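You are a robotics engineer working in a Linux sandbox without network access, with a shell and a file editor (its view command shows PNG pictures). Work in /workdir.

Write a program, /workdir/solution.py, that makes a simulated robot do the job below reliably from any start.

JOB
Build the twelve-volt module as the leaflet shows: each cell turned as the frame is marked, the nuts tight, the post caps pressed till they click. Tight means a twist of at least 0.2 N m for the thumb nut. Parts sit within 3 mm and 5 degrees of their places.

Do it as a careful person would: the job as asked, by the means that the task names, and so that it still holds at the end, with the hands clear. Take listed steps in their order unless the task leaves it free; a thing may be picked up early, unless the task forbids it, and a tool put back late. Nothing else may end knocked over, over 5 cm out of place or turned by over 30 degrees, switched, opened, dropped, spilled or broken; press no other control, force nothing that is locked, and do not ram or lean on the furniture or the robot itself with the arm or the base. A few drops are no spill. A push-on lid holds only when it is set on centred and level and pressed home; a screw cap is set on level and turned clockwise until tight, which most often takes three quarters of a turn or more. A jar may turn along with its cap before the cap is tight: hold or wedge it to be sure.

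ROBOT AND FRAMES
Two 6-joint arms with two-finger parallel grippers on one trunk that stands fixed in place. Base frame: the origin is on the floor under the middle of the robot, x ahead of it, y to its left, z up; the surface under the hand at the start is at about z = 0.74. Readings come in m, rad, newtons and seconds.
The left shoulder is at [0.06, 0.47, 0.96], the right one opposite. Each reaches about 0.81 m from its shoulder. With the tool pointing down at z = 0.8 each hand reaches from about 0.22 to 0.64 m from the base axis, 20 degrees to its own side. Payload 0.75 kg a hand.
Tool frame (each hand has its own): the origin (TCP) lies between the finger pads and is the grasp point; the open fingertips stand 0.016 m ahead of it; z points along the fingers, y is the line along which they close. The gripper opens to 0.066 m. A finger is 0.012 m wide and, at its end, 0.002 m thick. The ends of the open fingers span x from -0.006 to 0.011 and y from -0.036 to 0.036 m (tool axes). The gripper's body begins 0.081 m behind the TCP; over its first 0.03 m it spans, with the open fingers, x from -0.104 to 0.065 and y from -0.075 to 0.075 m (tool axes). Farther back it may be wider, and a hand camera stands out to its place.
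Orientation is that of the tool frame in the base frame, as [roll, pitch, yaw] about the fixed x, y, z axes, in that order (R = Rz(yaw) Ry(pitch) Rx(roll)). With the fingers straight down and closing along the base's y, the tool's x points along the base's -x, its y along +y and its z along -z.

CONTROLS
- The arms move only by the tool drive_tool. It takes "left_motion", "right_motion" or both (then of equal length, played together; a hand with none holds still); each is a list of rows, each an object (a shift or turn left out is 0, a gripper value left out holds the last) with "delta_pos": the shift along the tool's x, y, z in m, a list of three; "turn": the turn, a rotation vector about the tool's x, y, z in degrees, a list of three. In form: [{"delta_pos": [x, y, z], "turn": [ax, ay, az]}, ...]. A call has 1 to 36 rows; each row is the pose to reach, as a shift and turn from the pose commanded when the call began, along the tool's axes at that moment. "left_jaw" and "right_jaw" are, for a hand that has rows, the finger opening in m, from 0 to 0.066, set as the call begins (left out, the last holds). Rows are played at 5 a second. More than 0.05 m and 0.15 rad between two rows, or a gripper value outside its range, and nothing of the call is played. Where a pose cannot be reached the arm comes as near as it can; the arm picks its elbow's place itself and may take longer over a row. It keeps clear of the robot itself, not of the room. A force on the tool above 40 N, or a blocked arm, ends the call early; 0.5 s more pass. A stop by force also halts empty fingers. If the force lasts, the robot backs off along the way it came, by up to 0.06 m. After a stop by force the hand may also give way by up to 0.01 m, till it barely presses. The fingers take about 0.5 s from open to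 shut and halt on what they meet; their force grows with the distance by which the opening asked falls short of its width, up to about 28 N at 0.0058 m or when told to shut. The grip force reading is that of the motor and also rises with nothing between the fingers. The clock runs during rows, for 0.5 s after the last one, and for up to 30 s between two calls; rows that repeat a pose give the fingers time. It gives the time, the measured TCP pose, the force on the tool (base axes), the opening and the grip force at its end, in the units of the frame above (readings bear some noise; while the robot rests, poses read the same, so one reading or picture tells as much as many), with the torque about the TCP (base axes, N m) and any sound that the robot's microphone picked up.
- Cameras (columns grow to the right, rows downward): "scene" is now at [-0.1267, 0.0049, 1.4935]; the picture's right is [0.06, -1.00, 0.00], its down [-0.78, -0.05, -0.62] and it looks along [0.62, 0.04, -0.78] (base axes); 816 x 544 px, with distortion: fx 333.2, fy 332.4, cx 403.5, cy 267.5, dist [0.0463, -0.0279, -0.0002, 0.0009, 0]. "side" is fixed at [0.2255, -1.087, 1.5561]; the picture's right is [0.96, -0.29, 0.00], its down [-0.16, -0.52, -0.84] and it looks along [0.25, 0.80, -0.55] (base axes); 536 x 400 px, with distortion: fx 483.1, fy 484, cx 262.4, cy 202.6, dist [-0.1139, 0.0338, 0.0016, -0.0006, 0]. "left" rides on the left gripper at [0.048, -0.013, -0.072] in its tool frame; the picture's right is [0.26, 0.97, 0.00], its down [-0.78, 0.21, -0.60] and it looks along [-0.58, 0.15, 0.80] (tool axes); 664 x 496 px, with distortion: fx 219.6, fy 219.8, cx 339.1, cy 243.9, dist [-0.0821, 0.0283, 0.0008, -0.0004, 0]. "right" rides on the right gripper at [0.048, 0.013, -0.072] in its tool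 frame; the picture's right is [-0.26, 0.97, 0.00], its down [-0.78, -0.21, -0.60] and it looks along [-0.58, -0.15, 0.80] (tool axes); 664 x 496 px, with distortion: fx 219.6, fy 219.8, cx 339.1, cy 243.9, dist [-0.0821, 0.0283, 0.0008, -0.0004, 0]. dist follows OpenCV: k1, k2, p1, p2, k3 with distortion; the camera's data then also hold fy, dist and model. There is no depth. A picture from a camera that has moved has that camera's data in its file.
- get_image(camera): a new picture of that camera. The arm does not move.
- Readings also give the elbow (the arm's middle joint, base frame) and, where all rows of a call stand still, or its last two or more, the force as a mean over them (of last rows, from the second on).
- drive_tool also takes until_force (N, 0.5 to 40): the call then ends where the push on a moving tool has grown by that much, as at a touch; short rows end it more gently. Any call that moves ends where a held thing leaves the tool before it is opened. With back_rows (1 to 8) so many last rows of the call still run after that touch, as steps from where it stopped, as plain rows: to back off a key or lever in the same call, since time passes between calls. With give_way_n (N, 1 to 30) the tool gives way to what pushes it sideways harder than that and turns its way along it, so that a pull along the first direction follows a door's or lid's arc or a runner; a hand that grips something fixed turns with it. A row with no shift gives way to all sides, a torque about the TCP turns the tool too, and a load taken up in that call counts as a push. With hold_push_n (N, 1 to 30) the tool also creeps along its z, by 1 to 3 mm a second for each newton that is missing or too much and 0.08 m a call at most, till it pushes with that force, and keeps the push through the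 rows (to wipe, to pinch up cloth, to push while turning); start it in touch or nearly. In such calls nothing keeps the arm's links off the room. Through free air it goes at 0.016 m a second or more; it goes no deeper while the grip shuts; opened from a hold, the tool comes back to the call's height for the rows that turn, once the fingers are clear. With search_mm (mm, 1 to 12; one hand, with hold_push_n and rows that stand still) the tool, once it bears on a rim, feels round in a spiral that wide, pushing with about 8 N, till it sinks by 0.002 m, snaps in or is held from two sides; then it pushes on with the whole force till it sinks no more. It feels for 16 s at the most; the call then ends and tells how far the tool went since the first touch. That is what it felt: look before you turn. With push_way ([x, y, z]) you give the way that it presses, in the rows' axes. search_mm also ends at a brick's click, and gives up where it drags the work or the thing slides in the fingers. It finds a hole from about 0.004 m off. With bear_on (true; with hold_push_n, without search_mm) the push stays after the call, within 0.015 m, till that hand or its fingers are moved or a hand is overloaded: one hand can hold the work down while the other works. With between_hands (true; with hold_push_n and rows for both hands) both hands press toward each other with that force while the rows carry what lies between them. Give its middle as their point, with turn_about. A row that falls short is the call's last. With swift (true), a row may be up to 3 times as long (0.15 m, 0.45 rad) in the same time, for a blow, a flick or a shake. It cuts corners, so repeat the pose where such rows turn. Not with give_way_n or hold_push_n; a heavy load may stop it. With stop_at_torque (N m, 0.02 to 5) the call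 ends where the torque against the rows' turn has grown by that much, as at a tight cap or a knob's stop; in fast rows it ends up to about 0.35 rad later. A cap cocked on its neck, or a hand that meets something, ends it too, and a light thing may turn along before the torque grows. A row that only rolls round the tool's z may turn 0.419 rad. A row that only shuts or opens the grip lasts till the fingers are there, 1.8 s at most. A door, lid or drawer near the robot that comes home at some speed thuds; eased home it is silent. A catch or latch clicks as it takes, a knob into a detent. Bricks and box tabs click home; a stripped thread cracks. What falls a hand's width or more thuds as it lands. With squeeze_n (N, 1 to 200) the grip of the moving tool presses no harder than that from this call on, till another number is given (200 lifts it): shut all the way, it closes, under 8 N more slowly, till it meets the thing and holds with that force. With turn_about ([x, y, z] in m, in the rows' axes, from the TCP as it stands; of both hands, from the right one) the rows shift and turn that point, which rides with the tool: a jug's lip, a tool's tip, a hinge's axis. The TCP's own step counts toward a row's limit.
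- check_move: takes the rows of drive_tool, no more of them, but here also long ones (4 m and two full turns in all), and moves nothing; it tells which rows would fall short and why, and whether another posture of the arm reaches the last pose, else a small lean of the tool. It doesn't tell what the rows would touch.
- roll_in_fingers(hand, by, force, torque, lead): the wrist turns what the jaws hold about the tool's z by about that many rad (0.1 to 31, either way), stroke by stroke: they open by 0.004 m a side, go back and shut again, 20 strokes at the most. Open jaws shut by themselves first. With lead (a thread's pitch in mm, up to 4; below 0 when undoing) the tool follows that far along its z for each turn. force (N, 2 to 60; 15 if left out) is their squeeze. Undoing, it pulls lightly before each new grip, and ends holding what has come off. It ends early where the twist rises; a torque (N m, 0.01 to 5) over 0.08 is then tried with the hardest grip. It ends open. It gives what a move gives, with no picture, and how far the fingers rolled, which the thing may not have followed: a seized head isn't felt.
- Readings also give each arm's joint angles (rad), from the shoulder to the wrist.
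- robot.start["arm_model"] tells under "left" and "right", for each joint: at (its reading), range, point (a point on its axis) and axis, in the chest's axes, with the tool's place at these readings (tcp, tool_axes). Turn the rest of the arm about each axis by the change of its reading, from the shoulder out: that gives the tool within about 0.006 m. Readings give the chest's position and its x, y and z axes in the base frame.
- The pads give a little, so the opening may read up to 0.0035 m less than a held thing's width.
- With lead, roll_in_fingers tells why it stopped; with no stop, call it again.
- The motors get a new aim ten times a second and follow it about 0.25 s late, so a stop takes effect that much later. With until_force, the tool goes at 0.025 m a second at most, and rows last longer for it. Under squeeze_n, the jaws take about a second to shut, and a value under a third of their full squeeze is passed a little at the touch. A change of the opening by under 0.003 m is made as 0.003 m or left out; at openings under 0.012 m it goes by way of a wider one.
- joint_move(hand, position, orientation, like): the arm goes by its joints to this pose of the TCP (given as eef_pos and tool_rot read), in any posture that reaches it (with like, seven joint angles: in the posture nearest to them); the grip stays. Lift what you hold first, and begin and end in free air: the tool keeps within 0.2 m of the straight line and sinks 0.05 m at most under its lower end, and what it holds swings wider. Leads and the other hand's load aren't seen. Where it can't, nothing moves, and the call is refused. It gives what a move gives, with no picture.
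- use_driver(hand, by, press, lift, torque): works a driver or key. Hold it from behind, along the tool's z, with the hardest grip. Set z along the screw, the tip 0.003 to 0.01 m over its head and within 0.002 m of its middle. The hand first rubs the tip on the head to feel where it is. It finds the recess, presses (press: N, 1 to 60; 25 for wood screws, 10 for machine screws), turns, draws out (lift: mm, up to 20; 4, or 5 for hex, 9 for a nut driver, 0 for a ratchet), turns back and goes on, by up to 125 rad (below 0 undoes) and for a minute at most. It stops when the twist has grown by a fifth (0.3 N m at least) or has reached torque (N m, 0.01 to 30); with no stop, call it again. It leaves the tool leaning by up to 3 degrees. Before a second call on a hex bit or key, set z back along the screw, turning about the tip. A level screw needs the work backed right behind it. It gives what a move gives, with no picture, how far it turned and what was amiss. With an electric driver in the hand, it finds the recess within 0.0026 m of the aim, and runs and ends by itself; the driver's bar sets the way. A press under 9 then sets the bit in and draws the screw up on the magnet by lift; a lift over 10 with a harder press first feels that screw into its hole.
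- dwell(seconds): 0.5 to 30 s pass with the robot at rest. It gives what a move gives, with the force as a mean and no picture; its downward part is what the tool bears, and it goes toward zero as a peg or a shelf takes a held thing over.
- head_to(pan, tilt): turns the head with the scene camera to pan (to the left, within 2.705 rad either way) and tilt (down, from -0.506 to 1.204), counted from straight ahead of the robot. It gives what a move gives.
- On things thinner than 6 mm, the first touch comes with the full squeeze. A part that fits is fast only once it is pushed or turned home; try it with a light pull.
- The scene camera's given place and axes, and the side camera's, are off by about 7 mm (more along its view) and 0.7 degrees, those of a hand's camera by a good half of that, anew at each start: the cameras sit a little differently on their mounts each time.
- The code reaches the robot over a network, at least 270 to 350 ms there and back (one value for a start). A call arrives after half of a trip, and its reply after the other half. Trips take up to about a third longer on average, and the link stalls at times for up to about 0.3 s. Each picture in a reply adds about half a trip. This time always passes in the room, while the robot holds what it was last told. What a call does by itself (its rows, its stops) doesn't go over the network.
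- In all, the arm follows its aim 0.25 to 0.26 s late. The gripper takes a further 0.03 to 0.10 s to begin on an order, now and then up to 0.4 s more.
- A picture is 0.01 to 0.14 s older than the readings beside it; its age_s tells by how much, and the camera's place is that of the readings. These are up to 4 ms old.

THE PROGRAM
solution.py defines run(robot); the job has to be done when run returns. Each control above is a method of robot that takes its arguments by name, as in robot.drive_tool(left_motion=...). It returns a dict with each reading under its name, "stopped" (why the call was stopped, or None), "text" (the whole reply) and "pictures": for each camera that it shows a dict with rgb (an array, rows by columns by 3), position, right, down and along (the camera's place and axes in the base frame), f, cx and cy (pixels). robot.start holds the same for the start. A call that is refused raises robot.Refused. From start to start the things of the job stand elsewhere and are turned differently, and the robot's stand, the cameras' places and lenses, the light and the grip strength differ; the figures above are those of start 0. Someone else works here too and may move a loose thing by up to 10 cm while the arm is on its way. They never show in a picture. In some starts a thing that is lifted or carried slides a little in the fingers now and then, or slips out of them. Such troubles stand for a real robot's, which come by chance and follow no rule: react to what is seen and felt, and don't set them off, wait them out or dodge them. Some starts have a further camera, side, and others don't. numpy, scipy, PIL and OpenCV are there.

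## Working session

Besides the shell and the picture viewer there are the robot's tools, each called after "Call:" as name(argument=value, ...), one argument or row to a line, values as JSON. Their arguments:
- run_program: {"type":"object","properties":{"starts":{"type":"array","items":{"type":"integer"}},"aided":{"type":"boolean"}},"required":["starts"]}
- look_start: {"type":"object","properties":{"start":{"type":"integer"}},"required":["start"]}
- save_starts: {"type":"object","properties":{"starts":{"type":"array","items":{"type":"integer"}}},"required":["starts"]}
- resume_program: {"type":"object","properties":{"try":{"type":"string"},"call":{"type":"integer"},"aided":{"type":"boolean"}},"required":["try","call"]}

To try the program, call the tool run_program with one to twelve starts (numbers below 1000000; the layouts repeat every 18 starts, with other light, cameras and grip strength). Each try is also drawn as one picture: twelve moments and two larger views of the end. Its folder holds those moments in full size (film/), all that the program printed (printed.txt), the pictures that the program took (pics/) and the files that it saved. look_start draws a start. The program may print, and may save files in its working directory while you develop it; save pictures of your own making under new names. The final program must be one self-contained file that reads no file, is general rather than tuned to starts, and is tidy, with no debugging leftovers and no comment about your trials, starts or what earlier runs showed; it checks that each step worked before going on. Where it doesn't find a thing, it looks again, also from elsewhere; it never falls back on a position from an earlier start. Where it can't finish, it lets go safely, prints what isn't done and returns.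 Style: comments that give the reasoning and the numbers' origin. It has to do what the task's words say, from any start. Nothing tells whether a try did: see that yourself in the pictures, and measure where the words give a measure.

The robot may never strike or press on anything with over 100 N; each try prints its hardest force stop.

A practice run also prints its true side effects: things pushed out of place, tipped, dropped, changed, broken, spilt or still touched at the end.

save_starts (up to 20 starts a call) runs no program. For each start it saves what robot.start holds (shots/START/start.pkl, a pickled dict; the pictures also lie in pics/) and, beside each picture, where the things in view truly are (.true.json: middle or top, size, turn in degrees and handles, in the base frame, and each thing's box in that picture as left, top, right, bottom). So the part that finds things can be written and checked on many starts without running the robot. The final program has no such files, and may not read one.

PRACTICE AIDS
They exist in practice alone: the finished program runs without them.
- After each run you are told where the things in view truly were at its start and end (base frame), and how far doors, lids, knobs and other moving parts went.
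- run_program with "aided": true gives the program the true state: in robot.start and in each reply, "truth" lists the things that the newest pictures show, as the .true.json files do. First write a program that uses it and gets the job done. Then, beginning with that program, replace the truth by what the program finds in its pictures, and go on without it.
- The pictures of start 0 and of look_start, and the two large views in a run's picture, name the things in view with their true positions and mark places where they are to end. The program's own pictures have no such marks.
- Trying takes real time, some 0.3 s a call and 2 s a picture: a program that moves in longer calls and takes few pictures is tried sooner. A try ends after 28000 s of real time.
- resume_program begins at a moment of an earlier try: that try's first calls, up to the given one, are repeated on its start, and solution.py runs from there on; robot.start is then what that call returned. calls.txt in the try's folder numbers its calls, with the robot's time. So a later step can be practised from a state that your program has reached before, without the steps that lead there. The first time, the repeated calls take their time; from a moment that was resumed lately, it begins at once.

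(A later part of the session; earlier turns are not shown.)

```bash
cd /workdir; cat src/a_geometry.py src/b_shapes.py
```

```text
import functools
import itertools

import cv2
import numpy as np
from scipy import ndimage
from scipy.spatial import ConvexHull
from scipy.spatial.transform import Rotation

MM = 1e-3
DEG = np.pi / 180
TABLE = 0.74                # height of the bench, as the task gives it


class Setback(Exception):
    """A step did not go as it should; the caller may look again and retry."""


class Moved(Setback):
    """A thing was seen, but not where the plan had it."""


# ------------------------------------------------------------------ poses (4 x 4 matrices)

def pose(R=np.eye(3), p=(0, 0, 0)):
    T = np.eye(4)
    T[:3, :3], T[:3, 3] = R, p
    return T


def inv(T):
    return pose(T[:3, :3].T, -T[:3, :3].T @ T[:3, 3])


def apply(T, points):
    return np.asarray(points, float) @ T[:3, :3].T + T[:3, 3]


def rot(vector):
    return Rotation.from_rotvec(vector).as_matrix()


def rotvec(R):
    return Rotation.from_matrix(R).as_rotvec()


def rot_y(a):
    c, s = np.cos(a), np.sin(a)
    return np.array([[c, 0, s], [0, 1, 0], [-s, 0, c]])


def rot_z(a):
    c, s = np.cos(a), np.sin(a)
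    return np.array([[c, -s, 0], [s, c, 0], [0, 0, 1]])


def upright(x, y, z, yaw=0.0):
    return pose(rot_z(yaw), (x, y, z))


def shifted(T, d):
    return pose(T[:3, :3], T[:3, 3] + d)


def yaw_of(T):
    return np.arctan2(T[1, 0] - T[0, 1], T[0, 0] + T[1, 1])


def tilt_of(T):
    return np.arccos(np.clip(T[2, 2], -1, 1))


def wrap(a, period=2 * np.pi):
    return (a + period / 2) % period - period / 2


def nudged(T, d):
    """T shifted by d[:3] and turned by d[3:] about its own origin, both along the outer axes."""
    return pose(rot(d[3:]) @ T[:3, :3], T[:3, 3] + d[:3])


def difference(A, B):
    """The six numbers d for which nudged(B, d) is A."""
    return np.r_[A[:3, 3] - B[:3, 3], rotvec(A[:3, :3] @ B[:3, :3].T)]


def norm(v):
    return np.linalg.norm(v, axis=-1)


# ------------------------------------------------------------------ the parts' shapes and colours

# RGB of a level face and of an upright face under the bench's light. The fits use only the
# direction of the step between two of them, so brightness and colour cast may differ.
COLOURS = {
    'mat': ((92, 158, 126), (70, 124, 98)),
    'blue': ((60, 125, 200), (36, 80, 135)),
    'lid': ((178, 177, 177), (130, 130, 132)),
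    'red': ((205, 72, 60), (100, 38, 36)),
    'black': ((66, 66, 68), (32, 34, 35)),
    'pad': ((180, 178, 178), (100, 96, 96)),
    'steel': ((135, 137, 138), (110, 112, 116)),
    'brass': ((135, 110, 55), (100, 68, 30)),
    'plate': ((154, 154, 157), (56, 62, 62)),
    'cream': ((232, 230, 226), (134, 132, 117)),
    'yellow': ((216, 188, 80), (180, 156, 66)),
    'label': ((205, 208, 212), (160, 166, 178)),
    'copper': ((175, 112, 70), (100, 68, 36)),
    'sleeve': ((236, 152, 86), (125, 66, 28)),
    'knob': ((120, 121, 126), (68, 68, 70)),
    'bore': ((22, 22, 22), (22, 22, 22)),
    'tray': ((232, 230, 228), (180, 178, 176)),
    'finger': ((42, 44, 44), (42, 44, 44)),
}
MATERIAL = {name: k for k, name in enumerate(COLOURS)}


def opponent(rgb):
    """Brightness, red - green and blue - yellow."""
    mix = np.float32([[1 / 3, .8, -.4], [1 / 3, -.8, -.4], [1 / 3, 0, .8]])
    return np.asarray(rgb, np.float32) @ mix


PALETTE = opponent(list(COLOURS.values()))


def edge_points(corners, spacing):
    """Points along the edges and the faces' diagonals of the convex body with these corners."""
    pairs = {pair for face in ConvexHull(corners).simplices for pair in itertools.combinations(sorted(face), 2)}
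    return np.concatenate([np.linspace(corners[a], corners[b], int(norm(corners[a] - corners[b]) / spacing) + 2)
                           for a, b in sorted(pairs)])


class Shape:
    """A part as tapered boxes and cones along its own z, with points on its visible edges.

    Sizes are given in mm. The origin is the middle of the face that the part stands on.
    """

    def __init__(self, spacing, key=None, period=2 * np.pi):
        """key: a material and a point of it by which the part is spotted; period: of its yaw."""
        self.spacing, self.key, self.period = spacing * MM, key, period
        self.boxes, self.cones, self.flanks = [], [], []
        self.points, self.tangents = np.zeros((0, 3)), np.zeros((0, 3))
        self.low, self.high = np.full(3, np.inf), np.full(3, -np.inf)
        self.blocks = np.zeros((0, 2, 3))

    def line(self, a, b):
        n = int(max(1, round(norm(b - a) / self.spacing)))
        self.points = np.r_[self.points, a + np.outer((np.arange(n) + .5) / n, b - a)]
        self.tangents = np.r_[self.tangents, np.tile((b - a) / norm(b - a), (n, 1))]

    def circle(self, centre, r):
        n = int(max(10, 2 * np.pi * r / self.spacing))
        a = np.arange(n) * 2 * np.pi / n
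        self.points = np.r_[self.points, centre + r * np.c_[np.cos(a), np.sin(a), 0 * a]]
        self.tangents = np.r_[self.tangents, np.c_[-np.sin(a), np.cos(a), 0 * a]]

    def grow(self, low, high):
        self.blocks = np.r_[self.blocks, [[low, high]]]
        self.low, self.high = np.minimum(self.low, low), np.maximum(self.high, high)

    def box(self, material, centre, half, z, taper=0.0, edges='t', holes=()):
        """taper: how much the half sizes shrink to the top; edges: top, bottom, upright."""
        c, h, z, taper = (np.array(v, float) * MM for v in (centre, half, z, taper))
        slope = taper / (z[1] - z[0])
        normals = np.array([[1, 0, slope], [-1, 0, slope], [0, 1, slope], [0, -1, slope],
                            [0, 0, 1], [0, 0, -1]], float)
        offsets = np.r_[np.array([c[0], -c[0], c[1], -c[1]]) + np.repeat(h, 2) + slope * z[0],
                        z[1], -z[0]]
        holes = np.reshape(holes, (-1, 3)) * MM
        self.boxes.append((normals, offsets, MATERIAL[material], holes))
        signs = np.array([[1, 1], [-1, 1], [-1, -1], [1, -1]])
        foot = np.c_[c + signs * h, np.full(4, z[0])]
        top = np.c_[c + signs * (h - taper), np.full(4, z[1])]
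        for k in range(4):
            for kind, a, b in (('t', top[k - 1], top[k]), ('b', foot[k - 1], foot[k]),
                               ('u', foot[k], top[k])):
                if kind in edges:
                    self.line(a, b)
        for x, y, r in holes:
            self.circle(np.array([x, y, z[1]]), r)
        self.grow(np.r_[c - h, z[0]], np.r_[c + h, z[1]])

    def hull(self, material, corners):
        faces = ConvexHull(corners).equations
        self.boxes.append((faces[:, :3], -faces[:, 3], MATERIAL[material], ()))
        self.grow(corners.min(0), corners.max(0))

    def cone(self, material, centre, radii, z, edges='tu'):
        c, r, z = (np.array(v, float) * MM for v in (centre, np.resize(radii, 2), z))
        self.cones.append((c, r, z, MATERIAL[material]))
        for kind, k in (('b', 0), ('t', 1)):
            if kind in edges:
                self.circle(np.r_[c, z[k]], r[k])
        if 'u' in edges:
            self.flanks.append((c, r[0], z))
        self.grow(np.r_[c - r.max(), z[0]], np.r_[c + r.max(), z[1]])

    def gap(self, points, enough):
        """The least distance from these points to the part (below 0 inside), up to enough."""
        points = points[((points > self.low - enough) & (points < self.high + enough)).all(1)]
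        out = np.maximum(self.blocks[:, 0] - points[:, None], points[:, None] - self.blocks[:, 1])
        return (norm(np.maximum(out, 0)) + np.minimum(out.max(2), 0)).min(initial=enough)

    def outline(self, eye):
        """Edge points and their directions, with the cylinders' flanks as seen from eye."""
        points, tangents = [self.points], [self.tangents]
        for c, r, z in self.flanks:
            away = eye[:2] - c
            if norm(away) > 1.2 * r:
                n = int(max(2, (z[1] - z[0]) / self.spacing))
                heights = z[0] + (np.arange(n) + .5) / n * (z[1] - z[0])
                for side in (-1, 1):
                    a = np.arctan2(away[1], away[0]) + side * np.arccos(r / norm(away))
                    xy = c + r * np.array([np.cos(a), np.sin(a)])
                    points.append(np.c_[np.tile(xy, (n, 1)), heights])
                    tangents.append(np.tile([0., 0., 1.], (n, 1)))
        return np.concatenate(points), np.concatenate(tangents)

    def cast(self, eye, rays):
        """For each unit ray from eye: distance to the part, material, and z of the normal."""
        reach = np.full(len(rays), np.inf)
        material, level = np.zeros(len(rays), int), np.ones(len(rays))
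        middle = (self.low + self.high) / 2 - eye
        along = rays @ middle
        near = np.flatnonzero(middle @ middle - along * np.abs(along)
                              < norm(self.high - self.low) ** 2 / 4)
        d = rays[near].T + 1e-12

        def enter(t, hit, what, normal_z):
            hit = hit & (t > 0) & (t < reach[near])
            k = near[hit]
            reach[k], material[k], level[k] = t[hit], what, normal_z[hit]

        for normals, offsets, what, holes in self.boxes:
            rate = normals @ d
            t = (offsets - normals @ eye)[:, None] / rate
            t_in = np.where(rate < 0, t, -np.inf)
            face, first = t_in.argmax(0), t_in.max(0)
            hit = first < np.where(rate > 0, t, np.inf).min(0)
            for x, y, r in holes:
                hit &= np.hypot(eye[0] + first * d[0] - x, eye[1] + first * d[1] - y) > r
            enter(first, hit, what, (normals[:, 2] / norm(normals))[face])
        for c, r, z, what in self.cones:
            o, slope = eye[:2] - c, (r[1] - r[0]) / (z[1] - z[0])
            r_eye = r[0] + slope * (eye[2] - z[0])
            a = d[0] ** 2 + d[1] ** 2 - (slope * d[2]) ** 2
            b = o @ d[:2] - r_eye * slope * d[2]
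            disc = b * b - a * (o @ o - r_eye ** 2)
            t = (-b - np.sqrt(np.maximum(disc, 0))) / a
            height = eye[2] + t * d[2]
            enter(t, (disc > 0) & (height > z[0]) & (height < z[1]), what,
                  np.full(len(t), -slope / np.hypot(1, slope)))
            for k in (0, 1):
                t = (z[k] - eye[2]) / d[2]
                enter(t, np.hypot(o[0] + t * d[0], o[1] + t * d[1]) < r[k], what,
                      np.full(len(t), 2. * k - 1))
        return reach, material, level

    def cage(self):
        """Points 8 mm apart on the edges of the box round the part."""
        return edge_points(np.array(list(itertools.product(*zip(self.low, self.high)))), 8 * MM)

    @functools.lru_cache(maxsize=None)
    def patches(self, azimuth, elevation):
        """(points, weight, material) well inside each colour seen from there; None: round it."""
        axes = rot_z(azimuth * DEG) @ rot_y((90 - elevation) * DEG)
        middle, half = (self.low + self.high) / 2, norm(self.high - self.low) / 2 + 8 * MM
        ticks = np.arange(-half, half, self.spacing / 2)
        grid = middle + ticks[:, None, None] * axes[:, 0] + ticks[:, None] * axes[:, 1]
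        eye = middle + 2 * axes[:, 2]
        rays = ((grid - eye) / norm(grid - eye)[..., None]).reshape(-1, 3)
        reach, material, _ = self.cast(eye, rays)
        labels = np.where(np.isfinite(reach), material, -1).reshape(grid.shape[:2])
        gap, nearest = ndimage.distance_transform_edt(labels < 0, return_indices=True)
        points = eye + rays * reach.reshape(labels.shape)[tuple(nearest)].reshape(-1, 1)
        regions = {what: ndimage.binary_erosion(labels == what) for what in set(material)}
        regions[None] = np.abs(gap * self.spacing / 2 - 5 * MM) <= self.spacing / 3
        groups = []
        for what, region in regions.items():
            k = np.flatnonzero(region)
            if len(k) >= 6:
                some = k[np.random.default_rng(0).permutation(len(k))[:int(8 + len(k) ** .5)]]
                groups.append((points[some], len(k) ** 0.3, what))
        return groups


# The sizes below are the parts' own, in mm, by triangulation from close views.
PITCH = 46 * MM             # from slot to slot, and between a link's holes
SLOT_X = 7.45 * MM          # the slots' middle lies this far behind the plate's
FLOOR = 8 * MM              # the plate's thickness
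WALL_TOP = 45 * MM
STUD_X = 32 * MM            # from a cell's middle to either terminal
LID_TOP, PAD_TOP, STUD_TOP, POST_TOP = 80.6 * MM, 85.8 * MM, 99.5 * MM, 107 * MM


def frame_shape():
    """x runs along the slots, away from the marked strip; y to the left, towards slot 1."""
    s = Shape(spacing=6, key=('yellow', (-61.6, 0, 8)))
    s.box('plate', (0, 0), (72.5, 114.5), (0, 8))
    s.box('yellow', (-61.3, 0), (9.45, 90), (8, 8.1))
    for k, y in enumerate((69, 23, -23, -69)):
        s.box('black' if k % 2 else 'red', (-61.05, y), (1.85, 7.5), (8.1, 8.2))
        if k % 2 == 0:
            s.box('red', (-61.05, y), (7.5, 1.85), (8.1, 8.2))
        s.box('plate', (7.45, y), (50.6, 17.3), (8, 8.1))
    for side in (-1, 1):
        s.box('cream', (7.45 + 52.1 * side, 0), (1.5, 89.5), (8, 41), edges='')
        s.box('cream', (7.45 + 53.75 * side, 0), (1.8, 91.9), (41, 43.45))
        s.box('cream', (7.45, 87.8 * side), (50.6, 1.5), (8, 41), edges='')
        s.box('cream', (7.45, 89.6 * side), (51.9, 2.3), (41, 43.45))
    for y in (-46, 0, 46):
        s.box('cream', (7.45, y), (50.6, 5.7), (8, 41), edges='')
        s.box('cream', (7.45, y), (50.6, 4.45), (41, 43.55))
    return s


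def cell_shape(post=None):
    """x runs from the black terminal to the red one; post names the end that has a post."""
    s = Shape(spacing=4, key=('red', (20, 0, 81.8)))
    # A block of 100 x 34 x 80.5 with all edges chamfered.
    ring = np.array([(50, 14.4), (47.3, 17.1), (-47.3, 17.1), (-50, 14.4)])
    ring = np.r_[ring, -ring]
    s.hull('blue', MM * np.array([(*p, z) for p in ring for z in (2.7, 77.8)]
                                 + list(itertools.product((-47.3, 47.3), (-14.4, 14.4), (0, 80.5)))))
    for p, q in zip(ring, np.roll(ring, 1, 0)):
        s.line(MM * np.r_[p, 2.7], MM * np.r_[p, 77.8])
        for z in (2.7, 77.8):
            s.line(MM * np.r_[p, z], MM * np.r_[q, z])
    s.box('label', (0, 0), (38, 17.15), (28, 62), edges='')
    s.box('lid', (0, 0), (48, 15), (80.5, 80.7), edges='')
    for colour, x in (('red', 32), ('black', -32)):
        s.box(colour, (x, 0), (15.5, 14.6), (80.7, 82))
        s.box('pad', (x, 0), (9, 9), (82, 85.8))
        if colour == post:
            s.cone('brass', (x, 0), 7, (85.8, 105), edges='u')
            s.cone('brass', (x, 0), (7, 5), (105, 106.9), edges='')
            s.cone(colour, (x, 0), 5, (106.9, 107), edges='t')
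        else:
            s.cone('steel', (x, 0), 2.6, (85.8, 99.5), edges='')
    return s


def link_shape():
    """y runs from hole to hole."""
    s = Shape(spacing=2.5, key=('sleeve', (0, 0, 14)), period=np.pi)
    for side in (-1, 1):
        s.box('copper', (0, 20.5 * side), (9, 12.5), (0, 1.5), holes=[(0, 23 * side, 3.75)])
        s.box('sleeve', (0, 6.3 * side), (9.6, 1.7), (0, 11), edges='')
    s.box('sleeve', (0, 0), (9.6, 8), (11, 13.2))
    return s


def nut_shape():
    s = Shape(spacing=2, key=('knob', (-7, 0, 18)), period=0)
    s.cone('brass', (0, 0), 7, (0, 6.8), edges='')
    s.cone('knob', (0, 0), 11.9, (6.8, 17), edges='bu')
    s.cone('knob', (0, 0), (11.9, 10.9), (17, 18), edges='b')
    s.cone('bore', (0, 0), 3.05, (18, 18.05), edges='t')
    return s


def tray_shape():
    s = Shape(spacing=8, key=('tray', (0, 0, 4)), period=np.pi)
    s.box('tray', (0, 0), (63.5, 85.5), (0, 4), edges='')
    for side in (-1, 1):
        s.box('tray', (62 * side, 0), (1.5, 85.5), (4, 10))
        s.box('tray', (0, 84 * side), (63.5, 1.5), (4, 10))
    return s


def cap_shape(colour):
    s = Shape(spacing=2, key=(colour, (0, 0, 26)), period=0)
    s.cone(colour, (0, 0), 11, (0, 22.8), edges='bu')
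    s.cone(colour, (0, 0), (11, 9.2), (22.8, 26), edges='tb')
    return s


# The finger on the tool's +y side with the jaws shut, as three convex pieces: the wedge, the
# round lobe under the camera and the root. Fitted to its outline in the hand cameras' pictures.
FINGER = [MM * np.array(corners, float) for corners in (
    [(8.35, 0, 16), (-1.45, 0, 16.8), (8.35, 2.1, 16), (-1.45, 2.1, 16.8), (21.35, 6.8, -50),
     (21.35, 31.1, -50), (-26.25, 6.9, -50), (-18.25, 31.1, -50), (-25.15, 7.4, -57.4),
     (-1.15, 7.4, -57.4)],
    [(16.75 + 10.3 * np.cos(a), y, -49 + 10.3 * np.sin(a))
     for a in np.arange(12) * 30 * DEG for y in (7.5, 26.6)],
    list(itertools.product((-19.25, 18.55), (7.8, 27.2), (-57.5, -85))))]


def finger_shape(side):
    s, wedge = Shape(spacing=1.5), FINGER[0] * [1, side, 1]
    s.hull('finger', wedge)
    # Only the front half of the long edges, which the lobe never hides.
    for a, b, share in ((0, 1, 1), (2, 3, 1), (1, 6, .7), (2, 5, .55), (0, 4, .55)):
        s.line(wedge[a], wedge[a] + share * (wedge[b] - wedge[a]))
    return s


SHAPES = {
    'finger -': finger_shape(-1), 'finger +': finger_shape(1),
    'frame': frame_shape(), 'link': link_shape(), 'nut': nut_shape(), 'tray': tray_shape(),
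    'cell': cell_shape(), 'red-post cell': cell_shape('red'),
    'black-post cell': cell_shape('black'),
    'red cap': cap_shape('red'), 'black cap': cap_shape('black'),
}
```

```bash
cd /workdir; cat src/f_bench.py; cat dev/devtools.py
```

```text
# ------------------------------------------------------------------ what stands where

CELLS = ('cell', 'red-post cell', 'black-post cell')
KIT = {'red-post cell': 1, 'black-post cell': 1, 'cell': 2, 'link': 3, 'nut': 6,
       'red cap': 1, 'black cap': 1}
TRAY_FLOOR = 4 * MM


class Thing:
    def __init__(self, kind, T, floor='mat'):
        self.kind, self.T, self.floor = kind, T, floor
        self.local = None       # its pose in the hand that holds it, or on the frame

    @property
    def shape(self):
        return SHAPES[self.kind]

    @property
    def place(self):
        return self.T[:3, 3]

    @property
    def level(self):
        """Its pose without the tilt that a single picture leaves uncertain."""
        return upright(*self.place, yaw_of(self.T))

    def gap(self, points, enough):
        return self.shape.gap(apply(inv(self.T), points), enough)


def rate(view, kind, T, floor):
    """A score up to 1.2 for a part of this kind near T in the head's picture, and that part."""
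    shape = SHAPES[kind]
    parts = [(shape, np.eye(4))]
    if kind == 'cell':
        # Its colours leave a cell's pose more uncertain than the edges can pull in.
        T = jostle(view, T, parts, 16 * MM, 16 * DEG)
    fit = refine(view, T, parts, [4 * MM, 4 * MM, 0.1 * MM, 1e-3, 1e-3, 0.1], floor=floor, spans=(3, 2))
    colour = resemblance(view, shape, fit.T[:3, :3], fit.T[None, :3, 3], floor)[0]
    return colour * (fit.support + 0.2), Thing(kind, fit.T, floor)


def brass_at(view, T, x):
    """The share of brass where a post would stand at this end of the cell."""
    axis = apply(T, [(x, 0, z) for z in np.linspace(PAD_TOP + 2 * MM, POST_TOP - 4 * MM, 6)])
    towards = view.eye - axis
    towards -= np.outer(towards @ T[:3, 2], T[:3, 2])
    towards /= norm(towards)[:, None]
    across = np.cross(T[:3, 2], towards)
    uv = view.project(np.concatenate([axis + 7 * MM * (np.cos(a) * towards + np.sin(a) * across)
                                      for a in (-0.5, 0, 0.5)]))
    u, v = np.int32(np.round(uv[view.shows(uv)])).T
    return AGREEMENT[MATERIAL['brass'], colour_codes(view)[v, u]].sum() / max(len(u), 6)


class Bench:
    """The things on the bench and the two arms, and the looking that keeps both up to date."""

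    def __init__(self, robot):
        self.robot = robot
        self.left, self.right = self.arms = Arm(robot, 'left'), Arm(robot, 'right')
        self.frame = self.tray = self.area = self.landmark = None
        self.loose, self.fitted = [], []
        self.scene_shift = np.zeros(3)
        # Covariance of both arms' joint offsets and of the frame's x, y and yaw. The offsets
        # are those that put the fingers some millimetres and 2 to 6 degrees off, as is told.
        self.belief = np.diag(np.r_[np.tile([.02, .008, .008, .04, .025, .04], 2), 0, 0, 0] ** 2)

    def things(self, *but):
        return [thing for thing in [self.frame, self.tray] + self.fitted + self.loose
                if thing and thing not in but]

    def bodies(self, *but):
        return [(thing.shape, thing.T) for thing in self.things(*but)]

    def set_frame(self, T):
        self.frame.T = T
        for thing in self.fitted:
            thing.T = T @ thing.local

    def module(self):
        return [(self.frame.shape, np.eye(4))] + [(thing.shape, thing.local) for thing in self.fitted]

    # ---- from the head

    def survey(self):
        """Finds the frame, the tray and all loose parts in a picture from the head."""
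        picture = self.robot.get_image(camera='scene')['pictures']['scene']
        view = View(picture, shifted(told_pose(picture), self.scene_shift))
        LOG.append(dict(what='scene', camera=view.camera, call=CALLS[0]))  # DEV
        self.area = mat_area(view)
        used = [thing.kind for thing in self.fitted + [arm.held for arm in self.arms if arm.held]]
        due = {kind: count - used.count(kind) for kind, count in KIT.items()}
        found = []

        def gather(kind, count, near=np.array([0.5, 0, TABLE]), radius=0.7, floor='mat'):
            spotted = spot(view, SHAPES[kind], near, radius, count=2 * count + 2, floor=floor,
                           area=self.area) if count else []
            first = len(found)
            for score, thing in sorted((rate(view, kind, T, floor) for _, T in spotted), key=lambda pair: -pair[0]):
                core = apply(thing.T, 0.7 * thing.shape.cage + 0.15 * (thing.shape.low + thing.shape.high))
                free = kind == 'frame' or all(other.gap(core, MM) > 0 for other in found + self.fitted)
                say('   seen', thing.kind, score, thing.place * 1e3, free)  # DEV
                if score > 0.25 and free and len(found) < first + count:
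                    found.append(thing)
            return found[first:]

        for frame in gather('frame', 1):
            self.frame = self.frame or frame
            self.set_frame(frame.T)
        self.tray = next(iter(gather('tray', 1)), None)
        cells = gather('cell', sum(due[kind] for kind in CELLS))
        for kind, x in (('red-post cell', STUD_X), ('black-post cell', -STUD_X)):
            say('   brass', kind, np.array([brass_at(view, cell.T, x) for cell in cells]))  # DEV
            if due[kind] and cells:
                cells.sort(key=lambda cell: brass_at(view, cell.T, x))
                cells.pop().kind = kind
        for kind in ('link', 'red cap', 'black cap'):
            gather(kind, due[kind])
        if self.tray:
            due['nut'] -= len(gather('nut', due['nut'], self.tray.place + [0, 0, TRAY_FLOOR], 0.09, 'tray'))
        gather('nut', due['nut'])
        self.loose = [thing for thing in found if thing.kind in KIT]

    # ---- from the hands

    def joints_of(self, arm):
        first = 6 * self.arms.index(arm)
        return slice(first, first + 6)

    def doubt(self, arm, T, across, turn):
        """Covariance of where a thing that stands at about T appears to this hand's camera."""
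        J, joints = arm.sway(T[:3, 3]), self.joints_of(arm)
        own = np.array([across, across, 1.5 * MM, 0.5 * DEG, 0.5 * DEG, turn])
        return J @ self.belief[joints, joints] @ J.T + np.diag(own ** 2)

    def learn_offsets(self, arm, fit):
        """Kalman step: the frame stands level on the bench, and still unless it was moved."""
        H = np.zeros((6, 15))
        H[:, self.joints_of(arm)] = -arm.sway(fit.T[:3, 3])
        H[[0, 1, 5], [12, 13, 14]] = 1
        # What constant offsets leave unexplained: the joints give a little under load.
        noise = fit.covariance + np.diag(np.repeat([1.2 * MM, 0.3 * DEG], 3) ** 2)
        for _ in range(2):
            if self.landmark is None:
                self.landmark = upright(*fit.T[:2, 3], TABLE, yaw_of(fit.T))
                self.belief[12:], self.belief[:, 12:] = 0, 0
                self.belief[12:, 12:] = np.diag([0.1, 0.1, 0.5]) ** 2
            miss = difference(fit.T, self.landmark)
            weight = np.linalg.inv(H @ self.belief @ H.T + noise)
            say('   learn', arm.name, miss * [1e3, 1e3, 1e3, 57, 57, 57], miss @ weight @ miss)  # DEV
            if miss @ weight @ miss < 30:
                break
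            self.landmark = None
        else:
            return fit.T
        gain = self.belief @ H.T @ weight
        step, before = gain @ miss, arm.tool
        self.belief -= gain @ H @ self.belief
        for each in self.arms:
            each.offsets = each.offsets + step[self.joints_of(each)]
        self.landmark = nudged(self.landmark, np.r_[step[12:14], 0, 0, 0, step[14]])
        return arm.tool @ inv(before) @ fit.T

    def search(self, arm, view, thing, parts, others):
        """The best fit of the thing: where it was last, then ever farther from there."""
        def merit(fit):
            colour = resemblance(view, thing.shape, fit.T[:3, :3], fit.T[None, :3, 3], thing.floor)[0]
            return fit.support * max(colour, 0.01) ** 0.5 * (fit.count >= 20)

        level = upright(*thing.place[:2], TABLE + TRAY_FLOOR * (thing.floor == 'tray'), yaw_of(thing.T))
        best = refine(view, thing.T, parts, self.doubt(arm, level, 5 * MM, 3 * DEG), others,
                      thing.floor, spans=(8, 4, 2), prior=level)
        say('   direct', thing.kind, best.support, best.count, difference(best.T, thing.T) * [1e3, 1e3, 1e3, 57, 57, 57])  # DEV
        # Whoever else works here may have moved it by 10 cm.
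        for radius, swing in ((0.03, 15 * DEG), (0.14, np.pi)):
            if best.support > 0.7:
                break
            for colour, T in spot(view, thing.shape, level[:3, 3], radius, yaw_of(level), swing, 4, thing.floor):
                taken = any(norm(other.place - T[:3, 3]) < 0.02 for other in self.loose if other is not thing)
                if colour > 0.1 and not taken:
                    fit = refine(view, T, parts, self.doubt(arm, T, 6 * MM, 5 * DEG), others,
                                 thing.floor, spans=(12, 7, 4, 2))
                    say('   spot', radius, colour, fit.support, fit.count, difference(fit.T, thing.T) * [1e3, 1e3, 1e3, 57, 57, 57])  # DEV
                    best = fit if merit(fit) > 1.1 * merit(best) else best
        LOG.append(dict(what='fit', kind=thing.kind, T=best.T, prior=thing.T, support=best.support, count=best.count, call=CALLS[0], parts=names(parts), others=names(others), floor=thing.floor))  # DEV
        if best.support < 0.5 or best.count < 20:
            raise Setback(f'the {thing.kind} is not to be seen')
        return best

    def find(self, arm, view, thing):
        """Updates a loose thing's pose from a hand's picture; returns how far it changed."""
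        before = thing.place
        thing.T = self.search(arm, view, thing, [(thing.shape, np.eye(4))], self.bodies(thing)).T
        return norm(thing.place - before)

    def find_frame(self, arm, view):
        """Updates the frame's pose from a hand's picture; returns how far it changed."""
        others = self.bodies(self.frame, *self.fitted)
        if arm.held:
            others.append((arm.held.shape, arm.tool @ arm.held.local))
        before = self.frame.place
        fit = self.search(arm, view, self.frame, self.module(), others)
        self.set_frame(self.learn_offsets(arm, fit) if fit.support > 0.7 and not arm.held else fit.T)
        view.camera = arm.tool @ arm.mount
        return norm(self.frame.place - before)

    def find_held(self, arm, view, spread=(2.5 * MM, 0.5 * MM, 1.5 * MM, DEG, 4 * DEG, DEG)):
        """Updates how the held thing sits in the hand. The pads fix its y, roll and yaw."""
        thing, axes = arm.held, np.kron(np.eye(2), arm.tool[:3, :3])
        doubt = axes @ np.diag(np.square(spread)) @ axes.T
        fit = refine(view, arm.tool @ thing.local, [(thing.shape, np.eye(4))], doubt,
                     self.bodies(), spans=(12, 6, 3, 2))
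        say('   held', thing.kind, fit.support, fit.count, difference(inv(arm.tool) @ fit.T, thing.local) * [1e3, 1e3, 1e3, 57, 57, 57])  # DEV
        LOG.append(dict(what='fit', kind=thing.kind, held=True, T=fit.T, prior=arm.tool @ thing.local, support=fit.support, count=fit.count, call=CALLS[0], parts=[(thing.kind, np.eye(4))], others=names(self.bodies()), floor='mat'))  # DEV
        if fit.support < 0.45:
            raise Setback(f'the {thing.kind} does not sit in the hand as it should')
        thing.local = inv(arm.tool) @ fit.T


# ---- development harness (prepended in dev builds only)
import pickle, time, os, sys, traceback
import numpy as np
np.set_printoptions(precision=2, suppress=True, linewidth=200)
LOG, CALLS, CLOCK, REPLIES = [], [0], [0.0], []
SAY = [None]
def say(*a):
    line = '[%3d %6.1f] ' % (CALLS[0], CLOCK[0]) + ' '.join(('%.3f' % x if isinstance(x, float) else str(x)) for x in a)
    if SAY[0]: SAY[0].write(line + '\n'); SAY[0].flush()
    else: print(line)
class Spy:
    """Wraps the robot: counts calls, records replies."""
    def __init__(self, robot):
        self._robot, self.start, self.Refused = robot, robot.start, robot.Refused
        self.truth = robot.start.get('truth'); self.cpu = time.process_time()
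    def __getattr__(self, name):
        if name.startswith('_'): raise AttributeError(name)
        f = getattr(self._robot, name)
        def call(**kw):
            think = time.process_time() - self.cpu
            r = f(**kw); CALLS[0] += 1; CLOCK[0] = r.get('time', CLOCK[0])
            slim = {k: v for k, v in r.items() if k not in ('pictures',)}
            slim['pictures'] = {c: {k: v for k, v in p.items() if k != 'rgb'} for c, p in (r.get('pictures') or {}).items()}
            REPLIES.append(dict(call=CALLS[0], name=name, kw=kw, reply=slim, think=think))
            if r.get('truth') and name == 'get_image': self.truth = r['truth']
            if r.get('stopped'): say('STOPPED', name, r['stopped'])
            extra = [l for l in r['text'].split('\n') if name != 'get_image' and not l.startswith(('time:', 'left_', 'right_', 'chest', 'head pan', 'left joints', 'right joints', 'truth'))]
            if extra: say('TEXT', name, ' | '.join(extra)[:700])
            self.cpu = time.process_time()
            return r
        return call
    def __getstate__(self): return {}
def dump():
    pickle.dump(dict(log=LOG, replies=REPLIES), open('log.pkl', 'wb'))
def names(bodies):
    n={id(s):k for k,s in SHAPES.items()}
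    return [(n[id(s)],T) for s,T in bodies]
```

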